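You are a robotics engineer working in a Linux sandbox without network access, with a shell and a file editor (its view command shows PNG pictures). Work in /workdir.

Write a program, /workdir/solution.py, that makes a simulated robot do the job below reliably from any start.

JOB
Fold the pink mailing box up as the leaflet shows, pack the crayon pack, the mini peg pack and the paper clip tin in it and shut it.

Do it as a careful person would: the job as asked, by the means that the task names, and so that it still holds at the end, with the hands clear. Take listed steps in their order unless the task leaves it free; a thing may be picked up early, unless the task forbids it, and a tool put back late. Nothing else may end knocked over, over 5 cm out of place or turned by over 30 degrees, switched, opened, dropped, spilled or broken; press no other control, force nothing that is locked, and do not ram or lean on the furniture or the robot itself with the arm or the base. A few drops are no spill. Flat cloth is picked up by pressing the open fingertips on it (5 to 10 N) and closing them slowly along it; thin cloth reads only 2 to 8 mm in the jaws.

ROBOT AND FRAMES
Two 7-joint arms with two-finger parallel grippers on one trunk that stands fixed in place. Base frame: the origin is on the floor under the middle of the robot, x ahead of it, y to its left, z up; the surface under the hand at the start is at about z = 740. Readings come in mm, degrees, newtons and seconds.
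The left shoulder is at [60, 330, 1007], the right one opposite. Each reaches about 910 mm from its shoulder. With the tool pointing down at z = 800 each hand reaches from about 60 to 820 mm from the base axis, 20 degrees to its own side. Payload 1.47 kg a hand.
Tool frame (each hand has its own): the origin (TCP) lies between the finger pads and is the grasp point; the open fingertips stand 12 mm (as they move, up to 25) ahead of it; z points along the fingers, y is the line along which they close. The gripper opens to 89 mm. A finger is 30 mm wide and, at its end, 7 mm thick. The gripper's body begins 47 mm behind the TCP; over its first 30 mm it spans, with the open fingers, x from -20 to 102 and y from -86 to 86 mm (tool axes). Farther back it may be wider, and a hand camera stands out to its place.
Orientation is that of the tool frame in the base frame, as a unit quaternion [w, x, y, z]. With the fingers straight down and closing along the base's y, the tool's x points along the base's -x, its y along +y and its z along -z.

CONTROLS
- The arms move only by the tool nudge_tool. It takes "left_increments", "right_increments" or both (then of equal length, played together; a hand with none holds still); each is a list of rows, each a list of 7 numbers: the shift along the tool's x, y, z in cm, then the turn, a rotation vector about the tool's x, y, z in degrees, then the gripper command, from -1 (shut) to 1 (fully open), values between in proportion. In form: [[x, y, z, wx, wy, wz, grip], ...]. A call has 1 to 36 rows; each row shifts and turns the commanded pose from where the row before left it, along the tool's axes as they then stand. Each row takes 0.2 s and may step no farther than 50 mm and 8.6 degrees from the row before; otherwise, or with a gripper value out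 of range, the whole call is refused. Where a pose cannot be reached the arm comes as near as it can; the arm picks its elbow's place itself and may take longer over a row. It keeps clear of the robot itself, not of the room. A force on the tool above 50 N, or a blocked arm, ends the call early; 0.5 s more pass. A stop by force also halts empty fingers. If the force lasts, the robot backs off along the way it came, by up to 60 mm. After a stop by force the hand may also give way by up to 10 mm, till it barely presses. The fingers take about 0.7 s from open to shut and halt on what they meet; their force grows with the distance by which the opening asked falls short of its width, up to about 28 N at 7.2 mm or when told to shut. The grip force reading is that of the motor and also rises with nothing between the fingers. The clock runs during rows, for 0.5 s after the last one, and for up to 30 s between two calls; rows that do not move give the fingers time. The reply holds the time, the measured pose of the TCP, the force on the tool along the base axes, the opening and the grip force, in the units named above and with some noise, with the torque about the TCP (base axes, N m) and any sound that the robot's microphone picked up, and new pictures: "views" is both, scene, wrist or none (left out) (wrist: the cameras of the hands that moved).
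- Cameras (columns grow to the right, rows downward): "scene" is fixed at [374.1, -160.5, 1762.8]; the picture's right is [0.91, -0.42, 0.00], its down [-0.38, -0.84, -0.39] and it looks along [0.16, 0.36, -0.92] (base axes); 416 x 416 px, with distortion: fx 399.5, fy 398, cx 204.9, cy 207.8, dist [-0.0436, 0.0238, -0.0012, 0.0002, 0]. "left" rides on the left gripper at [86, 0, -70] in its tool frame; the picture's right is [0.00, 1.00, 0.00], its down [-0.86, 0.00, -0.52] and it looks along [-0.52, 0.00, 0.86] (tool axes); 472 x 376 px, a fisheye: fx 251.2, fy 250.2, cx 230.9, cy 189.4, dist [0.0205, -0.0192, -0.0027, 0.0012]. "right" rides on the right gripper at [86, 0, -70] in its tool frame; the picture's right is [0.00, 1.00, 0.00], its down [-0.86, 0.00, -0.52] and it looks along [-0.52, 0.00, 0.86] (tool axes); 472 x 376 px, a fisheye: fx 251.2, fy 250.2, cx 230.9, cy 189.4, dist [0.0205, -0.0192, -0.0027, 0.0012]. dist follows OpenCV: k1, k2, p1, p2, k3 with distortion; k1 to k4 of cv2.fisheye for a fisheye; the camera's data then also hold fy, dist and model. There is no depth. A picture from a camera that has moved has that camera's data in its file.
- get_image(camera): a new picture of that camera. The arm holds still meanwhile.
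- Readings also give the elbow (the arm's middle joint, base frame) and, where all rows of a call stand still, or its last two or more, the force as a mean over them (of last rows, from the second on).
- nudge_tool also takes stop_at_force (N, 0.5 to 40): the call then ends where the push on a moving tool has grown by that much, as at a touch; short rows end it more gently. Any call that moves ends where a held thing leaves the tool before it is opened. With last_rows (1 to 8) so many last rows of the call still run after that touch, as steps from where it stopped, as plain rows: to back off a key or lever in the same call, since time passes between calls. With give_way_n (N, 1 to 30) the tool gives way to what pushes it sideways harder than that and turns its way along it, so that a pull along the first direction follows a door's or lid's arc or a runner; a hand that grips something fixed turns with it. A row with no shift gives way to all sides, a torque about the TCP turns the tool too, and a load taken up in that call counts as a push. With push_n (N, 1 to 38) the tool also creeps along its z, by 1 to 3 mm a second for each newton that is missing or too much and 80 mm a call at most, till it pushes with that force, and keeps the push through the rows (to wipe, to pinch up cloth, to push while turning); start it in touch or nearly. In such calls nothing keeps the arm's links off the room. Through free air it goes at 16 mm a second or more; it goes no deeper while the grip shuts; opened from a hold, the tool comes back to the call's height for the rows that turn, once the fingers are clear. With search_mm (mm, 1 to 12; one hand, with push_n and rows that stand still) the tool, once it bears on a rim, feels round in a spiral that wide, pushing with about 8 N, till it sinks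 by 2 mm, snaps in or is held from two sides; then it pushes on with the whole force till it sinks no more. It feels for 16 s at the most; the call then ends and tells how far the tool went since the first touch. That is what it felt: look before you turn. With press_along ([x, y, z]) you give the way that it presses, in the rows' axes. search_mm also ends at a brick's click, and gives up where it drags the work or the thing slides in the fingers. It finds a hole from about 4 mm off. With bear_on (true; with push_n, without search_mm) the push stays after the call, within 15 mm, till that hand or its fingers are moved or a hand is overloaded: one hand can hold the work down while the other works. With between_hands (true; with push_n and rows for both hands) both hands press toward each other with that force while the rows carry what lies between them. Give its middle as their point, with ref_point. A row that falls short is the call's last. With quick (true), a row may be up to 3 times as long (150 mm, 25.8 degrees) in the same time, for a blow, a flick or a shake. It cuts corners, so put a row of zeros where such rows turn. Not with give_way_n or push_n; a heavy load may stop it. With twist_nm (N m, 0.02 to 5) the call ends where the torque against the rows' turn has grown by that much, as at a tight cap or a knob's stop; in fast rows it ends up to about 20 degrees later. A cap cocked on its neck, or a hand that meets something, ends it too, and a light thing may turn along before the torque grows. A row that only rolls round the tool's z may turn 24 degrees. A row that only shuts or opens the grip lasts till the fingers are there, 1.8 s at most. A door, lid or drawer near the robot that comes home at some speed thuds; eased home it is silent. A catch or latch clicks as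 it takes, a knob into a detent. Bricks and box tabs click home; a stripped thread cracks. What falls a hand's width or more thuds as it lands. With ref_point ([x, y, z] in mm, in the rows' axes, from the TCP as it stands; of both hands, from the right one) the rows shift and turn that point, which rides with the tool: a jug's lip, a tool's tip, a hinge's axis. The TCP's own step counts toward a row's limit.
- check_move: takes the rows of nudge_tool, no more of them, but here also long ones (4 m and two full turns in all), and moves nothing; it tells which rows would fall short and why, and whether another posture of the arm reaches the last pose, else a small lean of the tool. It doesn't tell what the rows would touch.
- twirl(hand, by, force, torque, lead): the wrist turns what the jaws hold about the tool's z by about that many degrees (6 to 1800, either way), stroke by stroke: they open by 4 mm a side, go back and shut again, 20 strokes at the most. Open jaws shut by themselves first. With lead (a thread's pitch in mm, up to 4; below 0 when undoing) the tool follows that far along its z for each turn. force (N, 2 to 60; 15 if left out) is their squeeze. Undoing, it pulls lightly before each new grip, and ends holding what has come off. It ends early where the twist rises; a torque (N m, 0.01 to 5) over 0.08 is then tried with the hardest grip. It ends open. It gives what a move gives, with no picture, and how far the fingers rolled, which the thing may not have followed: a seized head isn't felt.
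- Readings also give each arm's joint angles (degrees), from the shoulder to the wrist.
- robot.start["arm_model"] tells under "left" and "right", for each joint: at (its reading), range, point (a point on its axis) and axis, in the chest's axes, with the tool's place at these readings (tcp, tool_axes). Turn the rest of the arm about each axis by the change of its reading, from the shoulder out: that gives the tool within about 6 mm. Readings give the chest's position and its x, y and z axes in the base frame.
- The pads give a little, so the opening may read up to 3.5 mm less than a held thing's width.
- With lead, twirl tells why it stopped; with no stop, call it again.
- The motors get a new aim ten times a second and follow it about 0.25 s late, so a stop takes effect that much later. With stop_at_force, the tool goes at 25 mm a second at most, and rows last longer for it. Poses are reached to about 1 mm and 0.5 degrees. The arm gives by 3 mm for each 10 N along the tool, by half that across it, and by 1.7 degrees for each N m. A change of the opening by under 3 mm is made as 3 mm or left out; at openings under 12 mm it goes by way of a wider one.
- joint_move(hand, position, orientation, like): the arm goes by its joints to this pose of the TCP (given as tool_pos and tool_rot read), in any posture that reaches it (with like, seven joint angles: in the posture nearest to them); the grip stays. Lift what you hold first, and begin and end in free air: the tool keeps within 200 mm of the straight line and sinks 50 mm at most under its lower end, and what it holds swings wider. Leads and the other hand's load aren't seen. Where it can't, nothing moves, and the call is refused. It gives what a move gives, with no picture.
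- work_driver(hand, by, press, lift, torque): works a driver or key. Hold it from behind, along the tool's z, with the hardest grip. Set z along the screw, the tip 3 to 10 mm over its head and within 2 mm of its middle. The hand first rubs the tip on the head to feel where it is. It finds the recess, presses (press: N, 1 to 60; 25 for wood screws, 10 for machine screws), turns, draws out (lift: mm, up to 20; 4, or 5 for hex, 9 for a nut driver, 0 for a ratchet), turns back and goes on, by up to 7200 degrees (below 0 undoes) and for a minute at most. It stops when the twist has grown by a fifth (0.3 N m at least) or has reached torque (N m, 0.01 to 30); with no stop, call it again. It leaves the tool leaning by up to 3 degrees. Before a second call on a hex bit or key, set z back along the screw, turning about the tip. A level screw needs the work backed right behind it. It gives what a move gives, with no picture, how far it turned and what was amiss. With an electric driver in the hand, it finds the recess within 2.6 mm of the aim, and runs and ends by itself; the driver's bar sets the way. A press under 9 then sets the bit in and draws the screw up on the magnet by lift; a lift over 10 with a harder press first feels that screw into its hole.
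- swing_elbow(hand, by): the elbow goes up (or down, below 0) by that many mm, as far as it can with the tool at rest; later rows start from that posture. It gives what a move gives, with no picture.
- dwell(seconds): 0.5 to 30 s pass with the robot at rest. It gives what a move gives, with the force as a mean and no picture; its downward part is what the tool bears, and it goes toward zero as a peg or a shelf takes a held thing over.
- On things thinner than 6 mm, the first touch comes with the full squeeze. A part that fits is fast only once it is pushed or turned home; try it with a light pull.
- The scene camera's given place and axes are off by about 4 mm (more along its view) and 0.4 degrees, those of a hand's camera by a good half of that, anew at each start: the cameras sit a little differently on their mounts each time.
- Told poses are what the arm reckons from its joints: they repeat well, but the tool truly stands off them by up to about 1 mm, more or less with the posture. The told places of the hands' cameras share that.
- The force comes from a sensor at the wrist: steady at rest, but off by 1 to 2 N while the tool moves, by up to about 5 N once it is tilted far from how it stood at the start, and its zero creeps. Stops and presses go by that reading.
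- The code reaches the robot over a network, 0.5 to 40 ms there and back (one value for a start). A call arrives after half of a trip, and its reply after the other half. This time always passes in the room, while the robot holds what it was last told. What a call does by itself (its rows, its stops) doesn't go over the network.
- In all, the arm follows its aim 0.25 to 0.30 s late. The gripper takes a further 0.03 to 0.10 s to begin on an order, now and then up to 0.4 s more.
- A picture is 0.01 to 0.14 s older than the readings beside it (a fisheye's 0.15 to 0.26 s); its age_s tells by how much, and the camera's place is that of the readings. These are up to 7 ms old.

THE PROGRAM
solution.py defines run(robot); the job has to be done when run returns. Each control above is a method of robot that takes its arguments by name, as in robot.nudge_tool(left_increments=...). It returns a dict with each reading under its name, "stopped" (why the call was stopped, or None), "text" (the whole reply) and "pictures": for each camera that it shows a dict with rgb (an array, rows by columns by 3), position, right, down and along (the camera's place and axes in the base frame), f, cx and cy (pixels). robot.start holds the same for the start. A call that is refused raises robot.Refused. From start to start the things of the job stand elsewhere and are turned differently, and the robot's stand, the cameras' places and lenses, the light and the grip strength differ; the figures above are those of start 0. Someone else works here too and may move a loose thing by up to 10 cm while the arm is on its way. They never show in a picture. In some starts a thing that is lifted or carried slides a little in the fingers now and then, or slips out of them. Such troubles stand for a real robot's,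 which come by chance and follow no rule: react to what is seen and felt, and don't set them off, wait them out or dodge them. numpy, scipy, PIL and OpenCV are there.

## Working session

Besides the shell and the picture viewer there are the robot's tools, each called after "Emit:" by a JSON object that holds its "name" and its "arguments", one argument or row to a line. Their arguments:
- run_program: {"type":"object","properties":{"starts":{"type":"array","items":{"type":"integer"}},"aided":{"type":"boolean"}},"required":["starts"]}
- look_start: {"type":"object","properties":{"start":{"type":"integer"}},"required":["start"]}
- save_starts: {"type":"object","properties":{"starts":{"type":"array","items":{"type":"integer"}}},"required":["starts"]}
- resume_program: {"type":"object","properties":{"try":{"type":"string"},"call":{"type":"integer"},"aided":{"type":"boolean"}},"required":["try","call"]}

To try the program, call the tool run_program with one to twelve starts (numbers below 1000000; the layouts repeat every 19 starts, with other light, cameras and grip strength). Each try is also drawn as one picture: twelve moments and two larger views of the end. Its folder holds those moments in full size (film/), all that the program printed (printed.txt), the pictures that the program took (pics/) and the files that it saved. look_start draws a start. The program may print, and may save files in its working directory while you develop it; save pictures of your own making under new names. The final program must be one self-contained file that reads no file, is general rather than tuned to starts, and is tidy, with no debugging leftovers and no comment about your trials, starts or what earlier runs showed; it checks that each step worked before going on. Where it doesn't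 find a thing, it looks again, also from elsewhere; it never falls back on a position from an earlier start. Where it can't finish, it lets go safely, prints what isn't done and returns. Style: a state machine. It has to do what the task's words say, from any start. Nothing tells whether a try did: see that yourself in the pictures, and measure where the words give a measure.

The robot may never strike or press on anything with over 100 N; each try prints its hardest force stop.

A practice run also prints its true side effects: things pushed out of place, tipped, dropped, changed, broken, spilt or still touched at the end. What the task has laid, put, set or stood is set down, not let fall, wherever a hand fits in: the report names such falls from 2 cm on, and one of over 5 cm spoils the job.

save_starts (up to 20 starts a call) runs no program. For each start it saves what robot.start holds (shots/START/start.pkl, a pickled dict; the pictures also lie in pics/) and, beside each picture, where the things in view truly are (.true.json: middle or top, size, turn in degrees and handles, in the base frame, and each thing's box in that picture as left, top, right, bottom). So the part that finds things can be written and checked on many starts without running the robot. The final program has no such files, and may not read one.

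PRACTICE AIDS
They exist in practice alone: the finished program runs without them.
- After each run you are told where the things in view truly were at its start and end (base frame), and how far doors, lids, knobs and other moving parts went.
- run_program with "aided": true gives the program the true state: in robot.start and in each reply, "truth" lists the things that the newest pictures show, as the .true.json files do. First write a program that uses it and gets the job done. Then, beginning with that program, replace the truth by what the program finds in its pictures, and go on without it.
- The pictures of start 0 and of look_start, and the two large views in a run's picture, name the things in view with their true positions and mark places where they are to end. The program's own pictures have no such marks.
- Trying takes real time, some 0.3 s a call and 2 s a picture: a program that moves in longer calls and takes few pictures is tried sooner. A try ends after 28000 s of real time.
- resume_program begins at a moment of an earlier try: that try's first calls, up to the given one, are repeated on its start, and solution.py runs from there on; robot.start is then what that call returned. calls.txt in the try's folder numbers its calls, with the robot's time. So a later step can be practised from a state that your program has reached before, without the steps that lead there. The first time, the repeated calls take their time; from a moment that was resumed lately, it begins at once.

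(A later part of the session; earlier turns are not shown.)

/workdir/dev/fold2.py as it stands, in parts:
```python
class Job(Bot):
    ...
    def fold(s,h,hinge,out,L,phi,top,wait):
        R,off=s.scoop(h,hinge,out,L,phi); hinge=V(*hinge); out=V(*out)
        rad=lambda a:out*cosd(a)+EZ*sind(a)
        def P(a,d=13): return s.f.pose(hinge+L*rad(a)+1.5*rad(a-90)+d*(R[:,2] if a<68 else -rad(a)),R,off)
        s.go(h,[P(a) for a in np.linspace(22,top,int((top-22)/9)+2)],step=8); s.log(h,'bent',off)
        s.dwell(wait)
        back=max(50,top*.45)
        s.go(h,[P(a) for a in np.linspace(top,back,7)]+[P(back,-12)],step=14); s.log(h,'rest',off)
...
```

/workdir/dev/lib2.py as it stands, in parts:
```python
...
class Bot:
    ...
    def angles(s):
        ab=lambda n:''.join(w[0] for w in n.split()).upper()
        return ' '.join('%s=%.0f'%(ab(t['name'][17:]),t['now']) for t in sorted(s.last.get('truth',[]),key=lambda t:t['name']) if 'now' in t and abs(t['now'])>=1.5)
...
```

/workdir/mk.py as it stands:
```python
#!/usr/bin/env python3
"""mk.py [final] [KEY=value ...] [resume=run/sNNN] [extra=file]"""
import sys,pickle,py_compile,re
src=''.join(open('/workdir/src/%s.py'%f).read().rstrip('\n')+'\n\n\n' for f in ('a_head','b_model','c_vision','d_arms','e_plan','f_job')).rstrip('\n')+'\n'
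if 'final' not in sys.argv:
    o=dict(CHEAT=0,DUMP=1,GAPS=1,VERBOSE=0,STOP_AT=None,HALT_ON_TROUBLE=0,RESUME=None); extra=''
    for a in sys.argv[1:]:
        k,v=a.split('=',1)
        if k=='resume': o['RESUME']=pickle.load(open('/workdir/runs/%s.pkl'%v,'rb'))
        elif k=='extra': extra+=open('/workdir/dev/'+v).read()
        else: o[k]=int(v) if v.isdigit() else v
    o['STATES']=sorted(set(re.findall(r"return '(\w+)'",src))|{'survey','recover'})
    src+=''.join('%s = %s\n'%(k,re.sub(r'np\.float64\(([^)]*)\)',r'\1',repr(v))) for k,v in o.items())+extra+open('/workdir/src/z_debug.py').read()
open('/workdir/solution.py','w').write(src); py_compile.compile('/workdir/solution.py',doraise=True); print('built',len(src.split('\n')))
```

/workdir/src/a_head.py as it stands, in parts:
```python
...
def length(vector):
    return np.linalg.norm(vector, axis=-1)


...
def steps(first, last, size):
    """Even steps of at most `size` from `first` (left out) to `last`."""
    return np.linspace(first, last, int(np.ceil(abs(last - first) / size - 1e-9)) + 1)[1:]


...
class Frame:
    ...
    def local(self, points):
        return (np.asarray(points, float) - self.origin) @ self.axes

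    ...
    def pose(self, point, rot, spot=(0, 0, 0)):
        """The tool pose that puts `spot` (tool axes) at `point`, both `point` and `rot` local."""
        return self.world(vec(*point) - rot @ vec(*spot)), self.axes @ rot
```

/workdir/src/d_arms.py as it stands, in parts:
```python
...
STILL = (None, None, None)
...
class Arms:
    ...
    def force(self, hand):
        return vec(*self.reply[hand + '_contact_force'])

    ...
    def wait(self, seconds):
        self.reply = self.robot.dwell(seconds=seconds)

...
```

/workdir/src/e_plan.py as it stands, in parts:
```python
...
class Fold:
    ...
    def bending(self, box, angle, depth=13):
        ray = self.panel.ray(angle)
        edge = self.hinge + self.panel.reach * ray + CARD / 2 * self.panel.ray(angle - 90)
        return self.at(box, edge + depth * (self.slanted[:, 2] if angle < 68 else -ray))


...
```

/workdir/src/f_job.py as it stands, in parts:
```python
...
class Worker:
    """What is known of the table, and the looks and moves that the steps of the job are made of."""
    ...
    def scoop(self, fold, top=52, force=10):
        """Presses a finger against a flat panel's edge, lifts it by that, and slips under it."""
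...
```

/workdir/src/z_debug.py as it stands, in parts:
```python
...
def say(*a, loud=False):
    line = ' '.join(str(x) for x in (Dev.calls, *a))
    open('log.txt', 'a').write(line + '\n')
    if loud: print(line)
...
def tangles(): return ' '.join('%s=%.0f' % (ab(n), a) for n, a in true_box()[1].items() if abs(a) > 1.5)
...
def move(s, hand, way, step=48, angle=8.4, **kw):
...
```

Emit:
{"name": "run_program", "arguments": {
  "starts": [2,3,4,5,6,7],
  "aided": true
}}

```text
start 2: the program ran to its end; ended at 697 s after 357 calls; force stops 0; side effects: none; picture: runs/045_start2/film.png
truly, at the start (base frame, mm): pink mailing box middle [573.0, 132.0, 741.0], turned 7.0 degrees; crayon pack middle [728.0, -230.0, 748.0], turned -30.0 degrees; pink mailing box inside top [573.0, 134.0, 743.0], turned 7.0 degrees; mini peg pack middle [802.0, 112.0, 748.0], turned 176.0 degrees; paper clip tin middle [769.0, -43.0, 748.0], turned 158.0 degrees; pink mailing box left back ear middle [449.0, 210.0, 741.0], turned to 0.0 degrees (shut 90.0, open 0.0); pink mailing box left side middle [461.0, 118.0, 741.0], turned to -0.0 degrees (shut 90.0, open 0.0); pink mailing box left front ear middle [472.0, 26.0, 741.0], turned to -0.0 degrees (shut 90.0, open 0.0); pink mailing box left lid wing middle [449.0, 303.0, 741.0], turned to 0.0 degrees (shut 90.0, open 0.0); pink mailing box back wall middle [561.0, 225.0, 741.0], turned to -0.0 degrees (shut 90.0, open 0.0); pink mailing box inner wall middle [592.0, -19.0, 741.0], turned to -0.0 degrees (shut 90.0, open 0.0); pink mailing box wall top middle [588.0, 10.0, 741.0], turned to -0.0 degrees (shut 90.0, open 0.0); pink mailing box front wall middle [584.0, 40.0, 741.0], turned to -0.0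 degrees (shut 90.0, open 0.0); pink mailing box lid middle [550.0, 312.0, 741.0], turned to -0.0 degrees (shut 90.0, open 0.0); pink mailing box right back ear middle [674.0, 238.0, 741.0], turned to 0.0 degrees (shut 90.0, open 0.0); pink mailing box right side middle [685.0, 146.0, 741.0], turned to -0.0 degrees (shut 90.0, open 0.0)
truly, at the end (base frame, mm): pink mailing box middle [504.0, 129.0, 742.0], turned -2.0 degrees; crayon pack middle [728.0, -230.0, 748.0], turned -30.0 degrees; pink mailing box inside top [504.0, 131.0, 743.0], turned -2.0 degrees; mini peg pack middle [802.0, 112.0, 748.0], turned 176.0 degrees; paper clip tin middle [769.0, -43.0, 748.0], turned 158.0 degrees; pink mailing box inner wall middle [500.0, 5.0, 782.0], turned to 62.0 degrees (shut 90.0, open 0.0); pink mailing box wall top middle [500.0, 8.0, 755.0], turned to 14.7 degrees (shut 90.0, open 0.0); pink mailing box front wall middle [501.0, 37.0, 747.0], turned to 12.6 degrees (shut 90.0, open 0.0); pink mailing box left front ear middle [435.0, 65.0, 776.0], turned to 83.9 degrees (shut 90.0, open 0.0); pink mailing box right front ear middle [570.0, 52.0, 775.0], turned to 68.1 degrees (shut 90.0, open 0.0); pink mailing box left lid wing middle [410.0, 317.0, 742.0], turned to 0.3 degrees (shut 90.0, open 0.0); pink mailing box left back ear middle [440.0, 197.0, 776.0], turned to 86.4 degrees (shut 90.0, open 0.0); pink mailing box lid middle [511.0, 310.0, 742.0], turned to 0.0 degrees (shut 90.0, open 0.0); pink mailing box lid flap middle [514.0, 394.0, 742.0], turned to 0.2 degrees (shut 90.0, open 0.0); pink mailing box left side middle [409.0, 133.0, 767.0], turned to 71.5 degrees (shut 90.0, open 0.0); pink mailing box right side middle [599.0, 126.0, 767.0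], turned to 72.9 degrees (shut 90.0, open 0.0)
truly, parts that move: pink mailing box left back ear turns from 90 (shut) to 0 (open) degrees: 0 at the start, 0 to 147.5 on the way, 86.4 at the end; pink mailing box left side turns from 90 (shut) to 0 (open) degrees: -0 at the start, -0 to 129.5 on the way, 71.5 at the end; pink mailing box left front ear turns from 90 (shut) to 0 (open) degrees: -0 at the start, -0 to 146.3 on the way, 83.9 at the end; pink mailing box left lid wing turns from 90 (shut) to 0 (open) degrees: 0 at the start, 0 to 0.3 on the way, 0.3 at the end; pink mailing box back wall turns from 90 (shut) to 0 (open) degrees: -0 at the start, -2.7 to 0.8 on the way, -0.2 at the end; pink mailing box inner wall turns from 90 (shut) to 0 (open) degrees: -0 at the start, -0 to 123.3 on the way, 62 at the end; pink mailing box wall top turns from 90 (shut) to 0 (open) degrees: -0 at the start, -1.4 to 60.7 on the way, 14.7 at the end; pink mailing box front wall turns from 90 (shut) to 0 (open) degrees: -0 at the start, -0.2 to 92.6 on the way, 12.6 at the end
Could not roll the front wall over and lock it: the left hand does not get there.
Could not roll the front wall over and lock it: the front wall stands at 53 degrees.
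Could not roll the front wall over and lock it: the left hand does not get there.
Could not roll the front wall over and lock it: the front wall stands at 15 degrees.
Could not roll the front wall over and lock it: the front wall stands at 13 degrees.
Not done: roll the front wall over and lock it, fold the wings and the flap, raise the back wall, pack the things, shut the lid, take the hands away.
357 END roll_front t=696 S+=73 S-=72 FE+=68 FE-=84 BE+=85 BE-=86 FW=13 WT=15 IW=62

start 3: the program ran to its end; ended at 728 s after 368 calls; force stops 0; side effects: none; picture: runs/045_start3/film.png
truly, at the start (base frame, mm): pink mailing box middle [575.0, -143.0, 741.0], turned 92.0 degrees; crayon pack middle [505.0, -380.0, 748.0], turned -167.0 degrees; pink mailing box inside top [573.0, -143.0, 743.0], turned 92.0 degrees; mini peg pack middle [512.0, 80.0, 748.0], turned 168.0 degrees; paper clip tin middle [637.0, -360.0, 748.0], turned 62.0 degrees; pink mailing box left lid wing middle [394.0, -251.0, 741.0], turned to 0.0 degrees (shut 90.0, open 0.0); pink mailing box left back ear middle [486.0, -259.0, 741.0], turned to 0.0 degrees (shut 90.0, open 0.0); pink mailing box right lid wing middle [387.0, -48.0, 741.0], turned to 0.0 degrees (shut 90.0, open 0.0); pink mailing box right back ear middle [478.0, -33.0, 741.0], turned to 0.0 degrees (shut 90.0, open 0.0); pink mailing box left side middle [579.0, -256.0, 741.0], turned to -0.0 degrees (shut 90.0, open 0.0); pink mailing box lid middle [394.0, -149.0, 741.0], turned to -0.0 degrees (shut 90.0, open 0.0); pink mailing box back wall middle [482.0, -146.0, 741.0], turned to -0.0 degrees (shut 90.0, open 0.0); pink mailing box lid flap middle [310.0, -152.0, 741.0], turned to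 0.0 degrees (shut 90.0, open 0.0); pink mailing box right side middle [571.0, -29.0, 741.0], turned to -0.0 degrees (shut 90.0, open 0.0); pink mailing box left front ear middle [671.0, -252.0, 741.0], turned to -0.0 degrees (shut 90.0, open 0.0); pink mailing box right front ear middle [663.0, -26.0, 741.0], turned to -0.0 degrees (shut 90.0, open 0.0)
truly, at the end (base frame, mm): pink mailing box middle [511.0, 124.0, 753.0], turned -4.0 degrees; crayon pack middle [505.0, -380.0, 748.0], turned -167.0 degrees; pink mailing box inside top [511.0, 125.0, 755.0], turned -4.0 degrees; mini peg pack middle [683.0, 96.0, 748.0], turned 168.0 degrees; paper clip tin middle [637.0, -360.0, 748.0], turned 62.0 degrees; pink mailing box inner wall middle [501.0, 0.0, 782.0], turned to 58.2 degrees (shut 90.0, open 0.0); pink mailing box left front ear middle [434.0, 52.0, 775.0], turned to 72.3 degrees (shut 90.0, open 0.0); pink mailing box right front ear middle [576.0, 40.0, 775.0], turned to 68.5 degrees (shut 90.0, open 0.0); pink mailing box wall top middle [502.0, 4.0, 755.0], turned to 16.7 degrees (shut 90.0, open 0.0); pink mailing box front wall middle [504.0, 32.0, 747.0], turned to 22.5 degrees (shut 90.0, open 0.0); pink mailing box left side middle [414.0, 127.0, 777.0], turned to 67.1 degrees (shut 90.0, open 0.0); pink mailing box right side middle [607.0, 112.0, 777.0], turned to 67.5 degrees (shut 90.0, open 0.0); pink mailing box left back ear middle [446.0, 187.0, 800.0], turned to 86.6 degrees (shut 90.0, open 0.0); pink mailing box right back ear middle [585.0, 177.0, 800.0], turned to 85.1 degrees (shut 90.0, open 0.0); pink mailing box back wall middle [518.0, 215.0, 769.0], turned to -0.4 degrees (shut 90.0, open 0.0); pink mailing box lid middle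 [525.0, 301.0, 758.0], turned to -25.1 degrees (shut 90.0, open 0.0)
truly, parts that move: pink mailing box left lid wing turns from 90 (shut) to 0 (open) degrees: 0 at the start, 0 to 0.6 on the way, 0.6 at the end; pink mailing box left back ear turns from 90 (shut) to 0 (open) degrees: 0 at the start, -0.2 to 147.2 on the way, 86.6 at the end; pink mailing box right lid wing turns from 90 (shut) to 0 (open) degrees: 0 at the start, 0 to 0.1 on the way, 0.1 at the end; pink mailing box right back ear turns from 90 (shut) to 0 (open) degrees: 0 at the start, -1.5 to 148.5 on the way, 85.1 at the end; pink mailing box left side turns from 90 (shut) to 0 (open) degrees: -0 at the start, -0 to 131.3 on the way, 67.1 at the end; pink mailing box lid turns from 90 (shut) to 0 (open) degrees: -0 at the start, -32.6 to 1.4 on the way, -25.1 at the end; pink mailing box back wall turns from 90 (shut) to 0 (open) degrees: -0 at the start, -3.1 to 1.5 on the way, -0.4 at the end; pink mailing box lid flap turns from 90 (shut) to 0 (open) degrees: 0 at the start, 0 to 26.9 on the way, 26.8 at the end
Could not roll the front wall over and lock it: the left hand does not get there.
Could not roll the front wall over and lock it: the left hand does not get there.
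Could not roll the front wall over and lock it: the front wall stands at 39 degrees.
Could not roll the front wall over and lock it: the left hand does not get there.
Could not roll the front wall over and lock it: the left hand does not get there.
Not done: roll the front wall over and lock it, fold the wings and the flap, raise the back wall, pack the things, shut the lid, take the hands away.
368 END roll_front t=728 S+=68 S-=67 FE+=68 FE-=72 BE+=85 BE-=87 F=27 L=-25 FW=22 WT=17 IW=58

start 4: the program ran to its end; ended at 773 s after 400 calls; force stops 0; side effects: none; picture: runs/045_start4/film.png
truly, at the start (base frame, mm): pink mailing box middle [529.0, 113.0, 741.0], turned 58.0 degrees; crayon pack middle [619.0, -254.0, 748.0], turned -44.0 degrees; pink mailing box inside top [527.0, 114.0, 743.0], turned 58.0 degrees; mini peg pack middle [781.0, 269.0, 748.0], turned -28.0 degrees; paper clip tin middle [505.0, -256.0, 748.0], turned 33.0 degrees; pink mailing box back wall middle [449.0, 162.0, 741.0], turned to -0.0 degrees (shut 90.0, open 0.0); pink mailing box lid middle [374.0, 208.0, 741.0], turned to -0.0 degrees (shut 90.0, open 0.0); pink mailing box left back ear middle [391.0, 65.0, 741.0], turned to 0.0 degrees (shut 90.0, open 0.0); pink mailing box left lid wing middle [318.0, 123.0, 741.0], turned to 0.0 degrees (shut 90.0, open 0.0); pink mailing box right back ear middle [509.0, 258.0, 741.0], turned to 0.0 degrees (shut 90.0, open 0.0); pink mailing box right lid wing middle [425.0, 296.0, 741.0], turned to 0.0 degrees (shut 90.0, open 0.0); pink mailing box left side middle [469.0, 16.0, 741.0], turned to -0.0 degrees (shut 90.0, open 0.0); pink mailing box right side middle [588.0, 209.0, 741.0], turned to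 -0.0 degrees (shut 90.0, open 0.0); pink mailing box lid flap middle [303.0, 251.0, 741.0], turned to 0.0 degrees (shut 90.0, open 0.0); pink mailing box front wall middle [608.0, 64.0, 741.0], turned to -0.0 degrees (shut 90.0, open 0.0); pink mailing box left front ear middle [548.0, -32.0, 741.0], turned to -0.0 degrees (shut 90.0, open 0.0)
truly, at the end (base frame, mm): pink mailing box wall top middle [478.0, -113.0, 795.0], turned to 79.9 degrees (shut 90.0, open 0.0); pink mailing box front wall middle [478.0, -116.0, 768.0], turned to 89.6 degrees (shut 90.0, open 0.0); pink mailing box inner wall middle [478.0, -109.0, 770.0], turned to 99.2 degrees (shut 90.0, open 0.0); pink mailing box lid flap middle [478.0, -105.0, 773.0], turned to 87.6 degrees (shut 90.0, open 0.0); pink mailing box lid middle [478.0, -42.0, 795.0], turned to 92.1 degrees (shut 90.0, open 0.0); pink mailing box left lid wing middle [396.0, -45.0, 775.0], turned to 87.9 degrees (shut 90.0, open 0.0); pink mailing box left side middle [392.0, -49.0, 768.0], turned to 89.3 degrees (shut 90.0, open 0.0); pink mailing box right side middle [565.0, -50.0, 768.0], turned to 89.3 degrees (shut 90.0, open 0.0); pink mailing box back wall middle [479.0, 18.0, 768.0], turned to 87.6 degrees (shut 90.0, open 0.0)
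truly, parts that move: pink mailing box back wall turns from 90 (shut) to 0 (open) degrees: -0 at the start, -1.4 to 90.5 on the way, 87.6 at the end; pink mailing box lid turns from 90 (shut) to 0 (open) degrees: -0 at the start, -0.3 to 92.1 on the way, 92.1 at the end; pink mailing box left back ear turns from 90 (shut) to 0 (open) degrees: 0 at the start, -0.8 to 148.3 on the way, 89.5 at the end; pink mailing box left lid wing turns from 90 (shut) to 0 (open) degrees: 0 at the start, 0 to 143.9 on the way, 87.9 at the end; pink mailing box right back ear turns from 90 (shut) to 0 (open) degrees: 0 at the start, -4.4 to 148.4 on the way, 89.5 at the end; pink mailing box right lid wing turns from 90 (shut) to 0 (open) degrees: 0 at the start, 0 to 149.3 on the way, 87.9 at the end; pink mailing box left side turns from 90 (shut) to 0 (open) degrees: -0 at the start, -0 to 134.6 on the way, 89.3 at the end; pink mailing box right side turns from 90 (shut) to 0 (open) degrees: -0 at the start, -0 to 136.8 on the way, 89.3 at the end
Could not pack the things: the mini peg pack is not where it was.
The box is folded, packed and shut.
400 END finish t=773 S+=89 S-=89 FE+=90 FE-=90 BE+=90 BE-=90 W+=88 W-=88 F=88 L=92 BW=88 FW=90 WT=80 IW=99

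start 5: the program ran to its end; ended at 778 s after 405 calls; force stops 1, the hardest at 51 N; side effects: none; picture: runs/045_start5/film.png
truly, at the start (base frame, mm): pink mailing box middle [603.0, 44.0, 741.0], turned 75.0 degrees; crayon pack middle [783.0, -307.0, 748.0], turned -25.0 degrees; pink mailing box inside top [602.0, 44.0, 743.0], turned 75.0 degrees; mini peg pack middle [622.0, 288.0, 748.0], turned -5.0 degrees; paper clip tin middle [566.0, -181.0, 748.0], turned -94.0 degrees; pink mailing box left back ear middle [485.0, -42.0, 741.0], turned to 0.0 degrees (shut 90.0, open 0.0); pink mailing box left lid wing middle [399.0, -7.0, 741.0], turned to 0.0 degrees (shut 90.0, open 0.0); pink mailing box left side middle [574.0, -65.0, 741.0], turned to -0.0 degrees (shut 90.0, open 0.0); pink mailing box right lid wing middle [451.0, 189.0, 741.0], turned to 0.0 degrees (shut 90.0, open 0.0); pink mailing box lid middle [428.0, 90.0, 741.0], turned to -0.0 degrees (shut 90.0, open 0.0); pink mailing box lid flap middle [347.0, 112.0, 741.0], turned to 0.0 degrees (shut 90.0, open 0.0); pink mailing box right back ear middle [543.0, 177.0, 741.0], turned to 0.0 degrees (shut 90.0, open 0.0); pink mailing box back wall middle [513.0, 68.0, 741.0], turned to -0.0 degrees (shut 90.0, open 0.0); pink mailing box left front ear middle [664.0, -89.0, 741.0], turned to -0.0 degrees (shut 90.0, open 0.0); pink mailing box right side middle [632.0, 153.0, 741.0], turned to -0.0 degrees (shut 90.0, open 0.0); pink mailing box front wall middle [693.0, 20.0, 741.0], turned to -0.0 degrees (shut 90.0, open 0.0)
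truly, at the end (base frame, mm): pink mailing box middle [493.0, 35.0, 741.0], turned -1.0 degrees; crayon pack middle [783.0, -307.0, 748.0], turned -25.0 degrees; mini peg pack middle [624.0, 294.0, 748.0], turned -13.0 degrees; paper clip tin middle [613.0, -233.0, 748.0], turned -95.0 degrees; pink mailing box inner wall middle [492.0, -41.0, 800.0], turned to 69.2 degrees (shut 90.0, open 0.0); pink mailing box wall top middle [492.0, -65.0, 787.0], turned to 37.1 degrees (shut 90.0, open 0.0); pink mailing box front wall middle [492.0, -48.0, 762.0], turned to 51.8 degrees (shut 90.0, open 0.0); pink mailing box left front ear middle [428.0, -29.0, 774.0], turned to 87.4 degrees (shut 90.0, open 0.0); pink mailing box right front ear middle [554.0, -31.0, 773.0], turned to 87.4 degrees (shut 90.0, open 0.0); pink mailing box left side middle [401.0, 36.0, 767.0], turned to 77.0 degrees (shut 90.0, open 0.0); pink mailing box right side middle [584.0, 33.0, 768.0], turned to 79.9 degrees (shut 90.0, open 0.0); pink mailing box left back ear middle [430.0, 101.0, 774.0], turned to 85.4 degrees (shut 90.0, open 0.0); pink mailing box right back ear middle [556.0, 100.0, 773.0], turned to 83.3 degrees (shut 90.0, open 0.0); pink mailing box lid flap middle [497.0, 299.0, 742.0], turned to 0.7 degrees (shut 90.0, open 0.0); pink mailing box left lid wing middle [394.0, 220.0, 742.0], turned to 0.6 degrees (shut 90.0, open 0.0); pink mailing box lid middle [496.0, 216.0, 742.0], turned to -0.5 degrees (shut 90.0, open 0.0)
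truly, parts that move: pink mailing box left back ear turns from 90 (shut) to 0 (open) degrees: 0 at the start, -0.1 to 146.9 on the way, 85.4 at the end; pink mailing box left lid wing turns from 90 (shut) to 0 (open) degrees: 0 at the start, 0 to 0.8 on the way, 0.6 at the end; pink mailing box left side turns from 90 (shut) to 0 (open) degrees: -0 at the start, -0 to 131.4 on the way, 77 at the end; pink mailing box right lid wing turns from 90 (shut) to 0 (open) degrees: 0 at the start, 0 to 0.3 on the way, 0.3 at the end; pink mailing box lid turns from 90 (shut) to 0 (open) degrees: -0 at the start, -1.8 to 1.2 on the way, -0.5 at the end; pink mailing box lid flap turns from 90 (shut) to 0 (open) degrees: 0 at the start, 0 to 0.7 on the way, 0.7 at the end; pink mailing box right back ear turns from 90 (shut) to 0 (open) degrees: 0 at the start, -2.8 to 147 on the way, 83.3 at the end; pink mailing box back wall turns from 90 (shut) to 0 (open) degrees: -0 at the start, -2.2 to 1.3 on the way, 0.1 at the end
Could not roll the front wall over and lock it: the left hand does not get there.
Could not roll the front wall over and lock it: the left hand does not get there.
Could not roll the front wall over and lock it: the front wall stands at 30 degrees.
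346     STOP stopped in row 4 (right hand): the force on the tool passed its limit at 51 N (the readings are from after the
Could not roll the front wall over and lock it: stopped in row 4 (right hand): the force on the tool passed its limit at 51 N (the readings are from after the stop); the commanded pose is now the measured one.
Could not roll the front wall over and lock it: the front wall stands at 52 degrees.
Not done: roll the front wall over and lock it, fold the wings and the flap, raise the back wall, pack the things, shut the lid, take the hands away.
405 END roll_front t=777 S+=80 S-=77 FE+=87 FE-=87 BE+=83 BE-=85 FW=52 WT=37 IW=69

start 6: the program ran to its end; ended at 761 s after 384 calls; force stops 0; side effects: none; picture: runs/045_start6/film.png
truly, at the start (base frame, mm): pink mailing box middle [471.0, 188.0, 741.0], turned 137.0 degrees; crayon pack middle [665.0, -104.0, 748.0], turned 10.0 degrees; pink mailing box inside top [470.0, 187.0, 743.0], turned 137.0 degrees; mini peg pack middle [512.0, 443.0, 748.0], turned 64.0 degrees; paper clip tin middle [594.0, -291.0, 748.0], turned -118.0 degrees; pink mailing box right front ear middle [452.0, 333.0, 741.0], turned to -0.0 degrees (shut 90.0, open 0.0); pink mailing box inner wall middle [576.0, 300.0, 741.0], turned to -0.0 degrees (shut 90.0, open 0.0); pink mailing box wall top middle [555.0, 278.0, 741.0], turned to -0.0 degrees (shut 90.0, open 0.0); pink mailing box front wall middle [535.0, 256.0, 741.0], turned to -0.0 degrees (shut 90.0, open 0.0); pink mailing box right side middle [389.0, 266.0, 741.0], turned to -0.0 degrees (shut 90.0, open 0.0); pink mailing box left lid wing middle [419.0, -16.0, 741.0], turned to 0.0 degrees (shut 90.0, open 0.0); pink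 mailing box lid flap middle [290.0, -5.0, 741.0], turned to 0.0 degrees (shut 90.0, open 0.0); pink mailing box lid middle [347.0, 56.0, 741.0], turned to -0.0 degrees (shut 90.0, open 0.0); pink mailing box left back ear middle [490.0, 44.0, 741.0], turned to 0.0 degrees (shut 90.0, open 0.0); pink mailing box left front ear middle [617.0, 179.0, 741.0], turned to -0.0 degrees (shut 90.0, open 0.0); pink mailing box right back ear middle [325.0, 198.0, 741.0], turned to 0.0 degrees (shut 90.0, open 0.0)
truly, at the end (base frame, mm): pink mailing box wall top middle [479.0, -113.0, 795.0], turned to 78.5 degrees (shut 90.0, open 0.0); pink mailing box front wall middle [479.0, -116.0, 768.0], turned to 89.6 degrees (shut 90.0, open 0.0); pink mailing box inner wall middle [479.0, -109.0, 770.0], turned to 100.6 degrees (shut 90.0, open 0.0); pink mailing box lid flap middle [479.0, -105.0, 773.0], turned to 87.7 degrees (shut 90.0, open 0.0); pink mailing box lid middle [482.0, -43.0, 795.0], turned to 92.0 degrees (shut 90.0, open 0.0); pink mailing box left lid wing middle [399.0, -42.0, 775.0], turned to 87.9 degrees (shut 90.0, open 0.0); pink mailing box left side middle [395.0, -46.0, 768.0], turned to 89.2 degrees (shut 90.0, open 0.0); pink mailing box right side middle [568.0, -53.0, 768.0], turned to 89.2 degrees (shut 90.0, open 0.0); pink mailing box back wall middle [484.0, 18.0, 768.0], turned to 87.6 degrees (shut 90.0, open 0.0)
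truly, parts that move: pink mailing box right front ear turns from 90 (shut) to 0 (open) degrees: -0 at the start, -2.1 to 148.6 on the way, 89.6 at the end; pink mailing box inner wall turns from 90 (shut) to 0 (open) degrees: -0 at the start, -0 to 123.9 on the way, 100.6 at the end; pink mailing box wall top turns from 90 (shut) to 0 (open) degrees: -0 at the start, -0 to 80.7 on the way, 78.5 at the end; pink mailing box front wall turns from 90 (shut) to 0 (open) degrees: -0 at the start, -0.1 to 90.9 on the way, 89.6 at the end; pink mailing box right side turns from 90 (shut) to 0 (open) degrees: -0 at the start, -0 to 135.5 on the way, 89.2 at the end; pink mailing box left lid wing turns from 90 (shut) to 0 (open) degrees: 0 at the start, 0 to 142.4 on the way, 87.9 at the end; pink mailing box lid flap turns from 90 (shut) to 0 (open) degrees: 0 at the start, 0 to 112.4 on the way, 87.7 at the end; pink mailing box lid turns from 90 (shut) to 0 (open) degrees: -0 at the start, -0.4 to 92 on the way, 92 at the end
The box is folded, packed and shut.
384 END finish t=760 S+=89 S-=89 FE+=90 FE-=90 BE+=90 BE-=90 W+=88 W-=88 F=88 L=92 BW=88 FW=90 WT=78 IW=101

start 7: the program ran to its end; ended at 647 s after 334 calls; force stops 0; side effects: none; picture: runs/045_start7/film.png
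truly, at the start (base frame, mm): pink mailing box middle [611.0, 41.0, 741.0], turned 101.0 degrees; crayon pack middle [851.0, -145.0, 748.0], turned -114.0 degrees; pink mailing box inside top [610.0, 41.0, 743.0], turned 101.0 degrees; mini peg pack middle [691.0, 369.0, 748.0], turned -127.0 degrees; paper clip tin middle [720.0, -217.0, 748.0], turned -105.0 degrees; pink mailing box right back ear middle [499.0, 134.0, 741.0], turned to 0.0 degrees (shut 90.0, open 0.0); pink mailing box right side middle [589.0, 152.0, 741.0], turned to -0.0 degrees (shut 90.0, open 0.0); pink mailing box left lid wing middle [450.0, -94.0, 741.0], turned to 0.0 degrees (shut 90.0, open 0.0); pink mailing box right lid wing middle [411.0, 105.0, 741.0], turned to 0.0 degrees (shut 90.0, open 0.0); pink mailing box left back ear middle [542.0, -87.0, 741.0], turned to 0.0 degrees (shut 90.0, open 0.0); pink mailing box lid middle [433.0, 6.0, 741.0], turned to -0.0 degrees (shut 90.0, open 0.0); pink mailing box lid flap middle [352.0, -10.0, 741.0], turned to 0.0 degrees (shut 90.0, open 0.0); pink mailing box right front ear middle [680.0, 170.0, 741.0], turned to -0.0 degrees (shut 90.0, open 0.0); pink mailing box back wall middle [520.0, 23.0, 741.0], turned to -0.0 degrees (shut 90.0, open 0.0); pink mailing box left side middle [633.0, -70.0, 741.0], turned to -0.0 degrees (shut 90.0, open 0.0); pink mailing box front wall middle [703.0, 59.0, 741.0], turned to -0.0 degrees (shut 90.0, open 0.0)
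truly, at the end (base frame, mm): pink mailing box middle [504.0, -40.0, 741.0], turned -1.0 degrees; crayon pack middle [851.0, -145.0, 748.0], turned -114.0 degrees; pink mailing box inside top [504.0, -38.0, 743.0], turned -1.0 degrees; mini peg pack middle [691.0, 369.0, 748.0], turned -127.0 degrees; paper clip tin middle [720.0, -217.0, 748.0], turned -105.0 degrees; pink mailing box lid flap middle [507.0, 177.0, 860.0], turned to 45.5 degrees (shut 90.0, open 0.0); pink mailing box left lid wing middle [422.0, 115.0, 823.0], turned to 84.2 degrees (shut 90.0, open 0.0); pink mailing box lid middle [506.0, 122.0, 805.0], turned to -0.0 degrees (shut 90.0, open 0.0); pink mailing box right lid wing middle [589.0, 113.0, 823.0], turned to 86.1 degrees (shut 90.0, open 0.0); pink mailing box wall top middle [503.0, -104.0, 795.0], turned to 79.4 degrees (shut 90.0, open 0.0); pink mailing box front wall middle [503.0, -107.0, 768.0], turned to 89.6 degrees (shut 90.0, open 0.0); pink mailing box inner wall middle [503.0, -100.0, 770.0], turned to 99.7 degrees (shut 90.0, open 0.0); pink mailing box left side middle [417.0, -39.0, 768.0], turned to 88.7 degrees (shut 90.0, open 0.0); pink mailing box back wall middle [505.0, 49.0, 756.0], turned to 33.5 degrees (shut 90.0, open 0.0); pink mailing box left back ear middle [447.0, 26.0, 769.0], turned to 86.6 degrees (shut 90.0, open 0.0); pink mailing box right side middle [591.0, -41.0, 768.0], turned to 88.7 degrees (shut 90.0, open 0.0)
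truly, parts that move: pink mailing box right back ear turns from 90 (shut) to 0 (open) degrees: 0 at the start, -2.2 to 148.8 on the way, 86.6 at the end; pink mailing box right side turns from 90 (shut) to 0 (open) degrees: -0 at the start, -0 to 135.5 on the way, 88.7 at the end; pink mailing box left lid wing turns from 90 (shut) to 0 (open) degrees: 0 at the start, 0 to 143.8 on the way, 84.2 at the end; pink mailing box right lid wing turns from 90 (shut) to 0 (open) degrees: 0 at the start, 0 to 147.1 on the way, 86.1 at the end; pink mailing box left back ear turns from 90 (shut) to 0 (open) degrees: 0 at the start, -3.5 to 149.1 on the way, 86.6 at the end; pink mailing box lid turns from 90 (shut) to 0 (open) degrees: -0 at the start, -0.2 to 10.3 on the way, -0 at the end; pink mailing box lid flap turns from 90 (shut) to 0 (open) degrees: 0 at the start, 0 to 89.5 on the way, 45.5 at the end; pink mailing box right front ear turns from 90 (shut) to 0 (open) degrees: -0 at the start, -2.2 to 147.7 on the way, 89.6 at the end
Could not pack the things: there is no way to grip the crayon pack.
Could not pack the things: there is no way to grip the crayon pack.
Could not pack the things: there is no way to grip the crayon pack.
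Could not pack the things: there is no way to grip the crayon pack.
Could not pack the things: there is no way to grip the crayon pack.
Not done: pack the things, shut the lid, take the hands away.
334 END pack t=647 S+=89 S-=89 FE+=90 FE-=90 BE+=87 BE-=87 W+=86 W-=84 F=46 BW=34 FW=90 WT=79 IW=100
```

```bash
cd /workdir && for s in 2 5; do echo "--- $s"; awk '/== raise_front/{p=1} p' runs/045_start$s/log.txt | head -16 | cut -c1-170; done; grep -h "look\|TROUBLE" runs/045_start4/log.txt | cut -c1-130; grep -h GAP runs/045*/log.txt | sort | uniq -c | head
```

```text
--- 2
145 == raise_front t=308 S+=73 S-=70 FE+=85 FE-=85 BE+=86 BE-=86
154  m17 err [-0.5  0.  -0.3] moved [2.3 1.3] -0.3 BE+ 67/86 
161  m18 err [ 0.   0.2 -0.4] moved [0.8 1.2] -0.1 
176  m19 err [-0.5  1.   0.5] moved [-0.2  1.4] -0.2 BE- 90/86 FW 46/47 
176 == roll_front t=368 S+=80 S-=75 FE+=85 FE-=85 BE+=86 BE-=86 FW=47 WT=3 IW=20
182      r [54.2 30.3 58.9] off 6 F [ 1.8 -0.8  9.8] w 40.9 
183      r [56.6 30.5 57.7] off 8 F [ 3.7 -1.2 12.3] w 35.6 
184      r [58.  30.4 55.4] off 8 F [ 2.4 -2.  12.2] w 35.6 
185      r [59.7 30.6 53.3] off 8 F [ 0.7 -1.4 11. ] w 35.6 
186      r [64.1 30.6 51.7] off 8 F [-0.6 -1.3 10.3] w 34.4 
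187      r [59.6 34.  50.4] off 9 F [  0.9 -11.4  16.3] w 34.1 
192      r [60.8 37.5 48. ] off 9 F [ 3.1 -3.7  9.2] w 32.5 
199 TROUBLE roll_front the left hand does not get there
199 == recover t=412 S+=82 S-=80 FE+=89 FE-=89 BE+=86 BE-=86 FW=89 WT=6 IW=99
201     STOP stopped in row 5 (right hand): the held thing left the tool; the commanded pose is now the measured one
202     STOP stopped in row 3 (right hand): the held thing left the tool; the commanded pose is now the measured one
--- 5
166 == raise_front t=341 S+=72 S-=69 FE+=85 FE-=84 BE+=84 BE-=85
175  m18 err [ 0.4  1.5 -1.7] moved [1.9 1.4] -0.2 BE+ 90/84 
182  m19 err [-1.2 -0.4 -1. ] moved [0.9 1.3] -0.1 
197  m20 err [ 0.3  1.6 -0.4] moved [-0.3  1.3] -0.2 BE- 90/85 FW 45/46 
197 == roll_front t=399 S+=79 S-=76 FE+=85 FE-=85 BE+=84 BE-=85 FW=46 WT=3 IW=21
204      r [55.8 29.8 56.9] off 7 F [ 4.1 -0.7 10.1] w 33.6 
205      r [57.  30.  56.7] off 9 F [ 2.3 -2.1 13.8] w 33.9 
206      r [58.6 30.1 55.2] off 10 F [ 0.2 -2.2 14.7] w 33.9 
207      r [64.  30.1 53.6] off 9 F [ 0.7 -2.3 13.4] w 34.4 
208      r [59.6 34.2 52.8] off 11 F [  2.1 -10.5  19.5] w 33.3 
209      r [60.8 35.3 50.1] off 8 F [ 2.1 -6.  13.4] w 32.0 
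220 TROUBLE roll_front the left hand does not get there
220 == recover t=444 S+=82 S-=80 FE+=89 FE-=89 BE+=84 BE-=85 FW=89 WT=11 IW=95
222     STOP stopped in row 7 (right hand): the held thing left the tool; the commanded pose is now the measured one
231  m21 err [ 0.5 -4.7 -0.8] moved [0.4 2.1] 3.0 FW 51/53 WT 25/6 
231 == roll_front t=460 S+=80 S-=77 FE+=85 FE-=84 BE+=84 BE-=85 FW=53 WT=6 IW=62
49   look paper  miss 9 err [-0.5 -0.5] 0 in box [ 177.4 -326.     8. ] tilt 0
54   look paper  miss 2 err [-3.  0.] 0 in box [ 192.  -355.9   33. ] tilt 0
59   look paper  miss 3 err [-1. -1.] 0 in box [ 194.7 -356.4    8. ] tilt 0
308   look crayon miss 2 err [-0.5 -1. ] 0 in box [211.3 146.9   8. ] tilt 0
313   look crayon miss 3 err [-0.2 -1.9] 1 in box [-2.8  3.2 76. ] tilt 0
318   look crayon miss 3 err [-0.2  0.1] 0 in box [-4.9  4.1 11. ] tilt 0
320   look mini p miss 8 err [-0.5 -1.5] 0 in box [-313.7  302.2    8. ] tilt 0
325 TROUBLE pack the mini peg pack is not where it was
340   look mini p miss 4 err [0.5 0.5] 0 in box [-314.7  240.3    8. ] tilt 0
345   look mini p miss 6 err [ 0.9 -4.4] -1 in box [-3.4 52.1 76. ] tilt 1
350   look mini p miss 7 err [-0.1  0.6] 1 in box [-6.4 50.1 11. ] tilt 0
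353   look paper  miss 1 err [-0.5  0. ] 0 in box [249.9  31.2   8. ] tilt 0
358   look paper  miss 1 err [ 0.9 -0.2] 0 in box [ -3.2 -46.9  75. ] tilt 0
363   look paper  miss 1 err [0.9 0.8] 0 in box [ -2.2 -48.9  11. ] tilt 0
      1 227     GAP left -3
      1 228     GAP left -3
      1 229     GAP right -4
      1 230     GAP left -3
      1 231     GAP left -2
      1 232     GAP left -3
      1 233     GAP left -3
      1 234     GAP left -3
      1 235     GAP left -3
      1 236     GAP left -5
```

```bash
cd /workdir && ls runs/045_start2/s*.pkl | tr '\n' ' '; grep "==" runs/045_start2/log.txt | head -8; cat > dev/x3.py <<'EOF'
def bend(self, fold, top, seconds):
    arms, hand, now = self.arms, fold.hand, self.angles.get(fold.name, 0)
    self.scoop(fold)
    arms.move(hand, [fold.bending(self.box, angle) for angle in [22, *steps(22, 130, 9)]], step=8)
    for a in (138, 146, 154, 162, 170, 178):
        arms.move(hand, [fold.bending(self.box, a), STILL], step=8)
        say(a, self.box.local(arms.pose(hand)[0]), arms.force(hand) @ self.box.axes, tangles())
        if length(arms.force(hand)) > 25: break
    arms.wait(6); say('wait', arms.force(hand) @ self.box.axes, tangles())
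    way = [fold.bending(self.box, angle) for angle in steps(a, 60, 14)]
    arms.move(hand, way + [fold.bending(self.box, 60, -12)], step=14); say('off', tangles())
    raise Halt
Worker.bend = bend
EOF
N=$(grep "== fold_sides" runs/045_start2/log.txt | cut -d' ' -f1); echo $N; ./mk.py CHEAT=1 HALT_ON_TROUBLE=1 resume=045_start2/s$(printf %03d $N) extra=x3.py
```

```text
runs/045_start2/s000.pkl runs/045_start2/s012.pkl runs/045_start2/s038.pkl runs/045_start2/s055.pkl runs/045_start2/s063.pkl runs/045_start2/s077.pkl runs/045_start2/s099.pkl runs/045_start2/s122.pkl runs/045_start2/s145.pkl runs/045_start2/s176.pkl runs/045_start2/s199.pkl runs/045_start2/s211.pkl runs/045_start2/s243.pkl runs/045_start2/s253.pkl runs/045_start2/s276.pkl runs/045_start2/s287.pkl runs/045_start2/s316.pkl runs/045_start2/s326.pkl 0 == survey t=0 
12 == fold_first_side t=18 
38 == drag_blank t=79 S-=75
55 == drag_blank t=120 S-=75
63 == calibrate t=133 S-=75
77 == fold_sides t=167 S-=75
99 == fold_front_ears t=208 S+=80 S-=75
122 == fold_back_ears t=256 S+=73 S-=70 FE+=85 FE-=85
77
built 1666
```

Emit:
{"name": "resume_program", "arguments": {
  "try": "045_start2",
  "call": 77,
  "aided": true
}}

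```text
start 2: the program ran to its end; ended at 213 s after 25 calls; force stops 0; side effects: parcel is still touched; picture: runs/046_start2/film.png
truly, at the start (base frame, mm): pink mailing box middle [573.0, 132.0, 741.0], turned 7.0 degrees; crayon pack middle [728.0, -230.0, 748.0], turned -30.0 degrees; pink mailing box inside top [573.0, 134.0, 743.0], turned 7.0 degrees; mini peg pack middle [802.0, 112.0, 748.0], turned 176.0 degrees; paper clip tin middle [769.0, -43.0, 748.0], turned 158.0 degrees; pink mailing box left back ear middle [449.0, 210.0, 741.0], turned to 0.0 degrees (shut 90.0, open 0.0); pink mailing box left side middle [461.0, 118.0, 741.0], turned to -0.0 degrees (shut 90.0, open 0.0); pink mailing box left front ear middle [472.0, 26.0, 741.0], turned to -0.0 degrees (shut 90.0, open 0.0); pink mailing box left lid wing middle [449.0, 303.0, 741.0], turned to 0.0 degrees (shut 90.0, open 0.0); pink mailing box back wall middle [561.0, 225.0, 741.0], turned to -0.0 degrees (shut 90.0, open 0.0); pink mailing box inner wall middle [592.0, -19.0, 741.0], turned to -0.0 degrees (shut 90.0, open 0.0); pink mailing box wall top middle [588.0, 10.0, 741.0], turned to -0.0 degrees (shut 90.0, open 0.0); pink mailing box front wall middle [584.0, 40.0, 741.0], turned to -0.0 degrees (shut 90.0, open 0.0); pink mailing box lid middle [550.0, 312.0, 741.0], turned to -0.0 degrees (shut 90.0, open 0.0); pink mailing box right back ear middle [674.0, 238.0, 741.0], turned to 0.0 degrees (shut 90.0, open 0.0); pink mailing box right side middle [685.0, 146.0, 741.0], turned to -0.0 degrees (shut 90.0, open 0.0)
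truly, at the end (base frame, mm): pink mailing box middle [463.0, -47.0, 741.0], turned -1.0 degrees; crayon pack middle [728.0, -230.0, 748.0], turned -30.0 degrees; pink mailing box inside top [463.0, -45.0, 743.0], turned -1.0 degrees; mini peg pack middle [802.0, 112.0, 748.0], turned 176.0 degrees; paper clip tin middle [769.0, -43.0, 748.0], turned 158.0 degrees; pink mailing box back wall middle [466.0, 46.0, 741.0], turned to 0.2 degrees (shut 90.0, open 0.0); pink mailing box right side middle [550.0, -49.0, 768.0], turned to 90.0 degrees (shut 90.0, open 0.0); pink mailing box left side middle [370.0, -45.0, 767.0], turned to 75.3 degrees (shut 90.0, open 0.0); pink mailing box right front ear middle [566.0, -135.0, 768.0], turned to -39.6 degrees (shut 90.0, open 0.0); pink mailing box left back ear middle [372.0, 48.0, 767.0], turned to 0.1 degrees (shut 90.0, open 0.0); pink mailing box right back ear middle [571.0, 36.0, 768.0], turned to -39.6 degrees (shut 90.0, open 0.0); pink mailing box front wall middle [461.0, -140.0, 742.0], turned to -0.0 degrees (shut 90.0, open 0.0); pink mailing box lid middle [468.0, 134.0, 742.0], turned to -0.1 degrees (shut 90.0, open 0.0); pink mailing box left front ear middle [368.0, -137.0, 767.0], turned to -0.0 degrees (shut 90.0, open 0.0); pink mailing box left lid wing middle [366.0, 140.0, 742.0], turned to 0.0 degrees (shut 90.0, open 0.0); pink mailing box wall top middle [460.0, -170.0, 742.0], turned to 0.0 degrees (shut 90.0, open 0.0)
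truly, parts that move: pink mailing box left back ear turns from 90 (shut) to 0 (open) degrees: 0 at the start, 0 to 0.1 on the way, 0.1 at the end; pink mailing box left side turns from 90 (shut) to 0 (open) degrees: -0 at the start, -0 to 129.5 on the way, 75.3 at the end; pink mailing box left front ear turns from 90 (shut) to 0 (open) degrees: -0 at the start, -0 to -0 on the way, -0 at the end; pink mailing box left lid wing turns from 90 (shut) to 0 (open) degrees: 0 at the start, 0 to 0 on the way, 0 at the end; pink mailing box back wall turns from 90 (shut) to 0 (open) degrees: -0 at the start, -0 to 0.2 on the way, 0.2 at the end; pink mailing box inner wall turns from 90 (shut) to 0 (open) degrees: -0 at the start, -0 to -0 on the way, 0 at the end; pink mailing box wall top turns from 90 (shut) to 0 (open) degrees: -0 at the start, -0 to -0 on the way, 0 at the end; pink mailing box front wall turns from 90 (shut) to 0 (open) degrees: -0 at the start, -0 to 0.1 on the way, -0 at the end
102 END fold_sides t=213 S+=90 S-=75 FE+=-40 BE+=-40
```

```bash
cd /workdir && cat runs/046*/log.txt
```

```text
77 == fold_sides t=167 S-=75
84  m01 err [ 0.   0.3 -0.2] moved [2.  2.4] -0.1 
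95 138 [29.4 55.4 58.5] [-0.7  2.4  2.8] S+=134 S-=75
96 146 [29.5 53.7 56.7] [-0.3  3.7  6.6] S+=137 S-=75 FE+=-5 BE+=-5
97      r [29.3 53.  54.1] off 8 F [0.1 5.6 8.7] w 31.3 
97 154 [29.3 53.  54.1] [0.1 5.6 8.7] S+=141 S-=75 FE+=-12 BE+=-12
98      r [29.3 53.5 51. ] off 11 F [ 0.2  8.1 10.1] w 31.9 
98 162 [29.3 53.5 51. ] [ 0.2  8.1 10.1] S+=144 S-=75 FE+=-19 BE+=-19
99      r [29.4 53.3 47.6] off 13 F [ 0.  10.2 11.3] w 32.9 
99 170 [29.4 53.3 47.6] [ 0.  10.2 11.3] S+=147 S-=75 FE+=-28 BE+=-28
100      r [29.5 53.9 41.7] off 14 F [-0.8 12.3 10.7] w 33.5 
100 178 [29.5 53.9 41.7] [-0.8 12.3 10.7] S+=152 S-=75 FE+=-46 BE+=-46
101 wait [0.1 8.8 9.7] S+=159 S-=75 FE+=-72 BE+=-72
102 off S+=90 S-=75 FE+=-40 BE+=-40
102 END fold_sides t=213 S+=90 S-=75 FE+=-40 BE+=-40
```

```bash
cd /workdir && for s in 3 4 6 7; do echo "--- $s"; grep "== fold_sides\|== fold_front_ears" runs/045_start$s/log.txt | head -2; awk '/== roll_front/{p=1} p' runs/045_start$s/log.txt | head -8 | cut -c1-110 | grep -v " m[0-9]"; done
```

```text
--- 3
98 == fold_sides t=205 S+=79
120 == fold_front_ears t=246 S+=79 S-=76
197 == roll_front t=404 S+=79 S-=77 FE+=85 FE-=86 BE+=85 BE-=85 FW=46 WT=3 IW=20
200      r [50.9 29.3 70.9] off 6 F [ 0.5 -3.2 11.5] w 50.0 
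201      r [52.1 30.4 66.4] off 6 F [ 1.4 -0.5 10.3] w 47.6 
202      r [53.5 30.8 62.7] off 7 F [ 2.9 -0.5 11.7] w 43.8 
203      r [55.2 31.1 58.7] off 6 F [3.9 0.8 9.2] w 40.2 
204      r [56.9 30.7 56.2] off 6 F [ 5.1 -0.1 11.3] w 34.3 
205      r [58.2 30.8 55. ] off 8 F [ 3.1  0.5 13.2] w 33.9 
206      r [59.8 30.8 53. ] off 8 F [ 1.1 -0.2 12.5] w 33.6 
--- 4
98 == fold_sides t=197 S-=79
120 == fold_front_ears t=237 S+=80 S-=78
197 == roll_front t=392 S+=80 S-=79 FE+=85 FE-=86 BE+=86 BE-=86 FW=46 IW=22
201      r [50.6 28.9 68.8] off 8 F [ 2.3 -5.7 15. ] w 47.5 
202      r [50.9 29.  67.1] off 11 F [ 1.8 -6.4 18.2] w 46.0 
203      r [50.3 29.2 65.8] off 13 F [ 0.9 -7.1 23.4] w 45.2 
206      r [51.3 29.4 63. ] off 13 F [ 1.  -6.3 22.5] w 40.3 
209      r [55.4 29.7 61.6] off 14 F [ 2.9 -7.  24.9] w 31.2 
211      r [59.5 31.  52.5] off 8 F [-0.5  0.9  9.5] w 18.2 
212      r [61.1 30.8 50.4] off 8 F [-5.2  2.7  6.6] w 15.2 
--- 6
98 == fold_sides t=203 S-=79
120 == fold_front_ears t=243 S+=79 S-=79
197 == roll_front t=403 S+=79 S-=80 FE+=86 FE-=86 BE+=86 BE-=86 FW=45 WT=3 IW=20
201      r [50.8 29.5 68.1] off 8 F [ 0.9 -3.3 13.2] w 46.8 
202      r [50.6 29.4 66.8] off 11 F [ 2.3 -6.3 19.2] w 43.9 
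203      r [51.3 29.5 65.8] off 13 F [ 3.4 -7.8 23.7] w 41.0 
205      r [52.4 29.9 63.8] off 14 F [ 2.7 -6.5 22.8] w 35.3 
207      r [55.7 30.  61.5] off 14 F [ 3.3 -6.6 22.9] w 26.3 
211     STOP stopped in row 3 (right hand): the held thing left the tool; the commanded pose is now the measur
222     heard: click, click
--- 7
86 == fold_sides t=178 S-=80
108 == fold_front_ears t=217 S+=79 S-=80
185 == roll_front t=373 S+=79 S-=80 FE+=85 FE-=87 BE+=86 BE-=87 FW=45 IW=23
189      r [50.8 28.8 68.4] off 8 F [ 0.8 -2.9 12.4] w 46.2 
190      r [50.6 29.  66.8] off 11 F [ 1.4 -4.5 16.2] w 45.6 
191      r [50.3 28.9 65.6] off 13 F [ 1.3 -7.2 21.7] w 43.5 
192      r [50.1 29.  65. ] off 16 F [-0.9 -7.4 23.5] w 42.2 
196      r [54.8 29.3 61.8] off 15 F [ 1.9 -7.  23.5] w 29.6 
199      r [60.9 30.  48.7] off 7 F [-7.3  4.7  1. ] w 16.0 
210     heard: click, click
```

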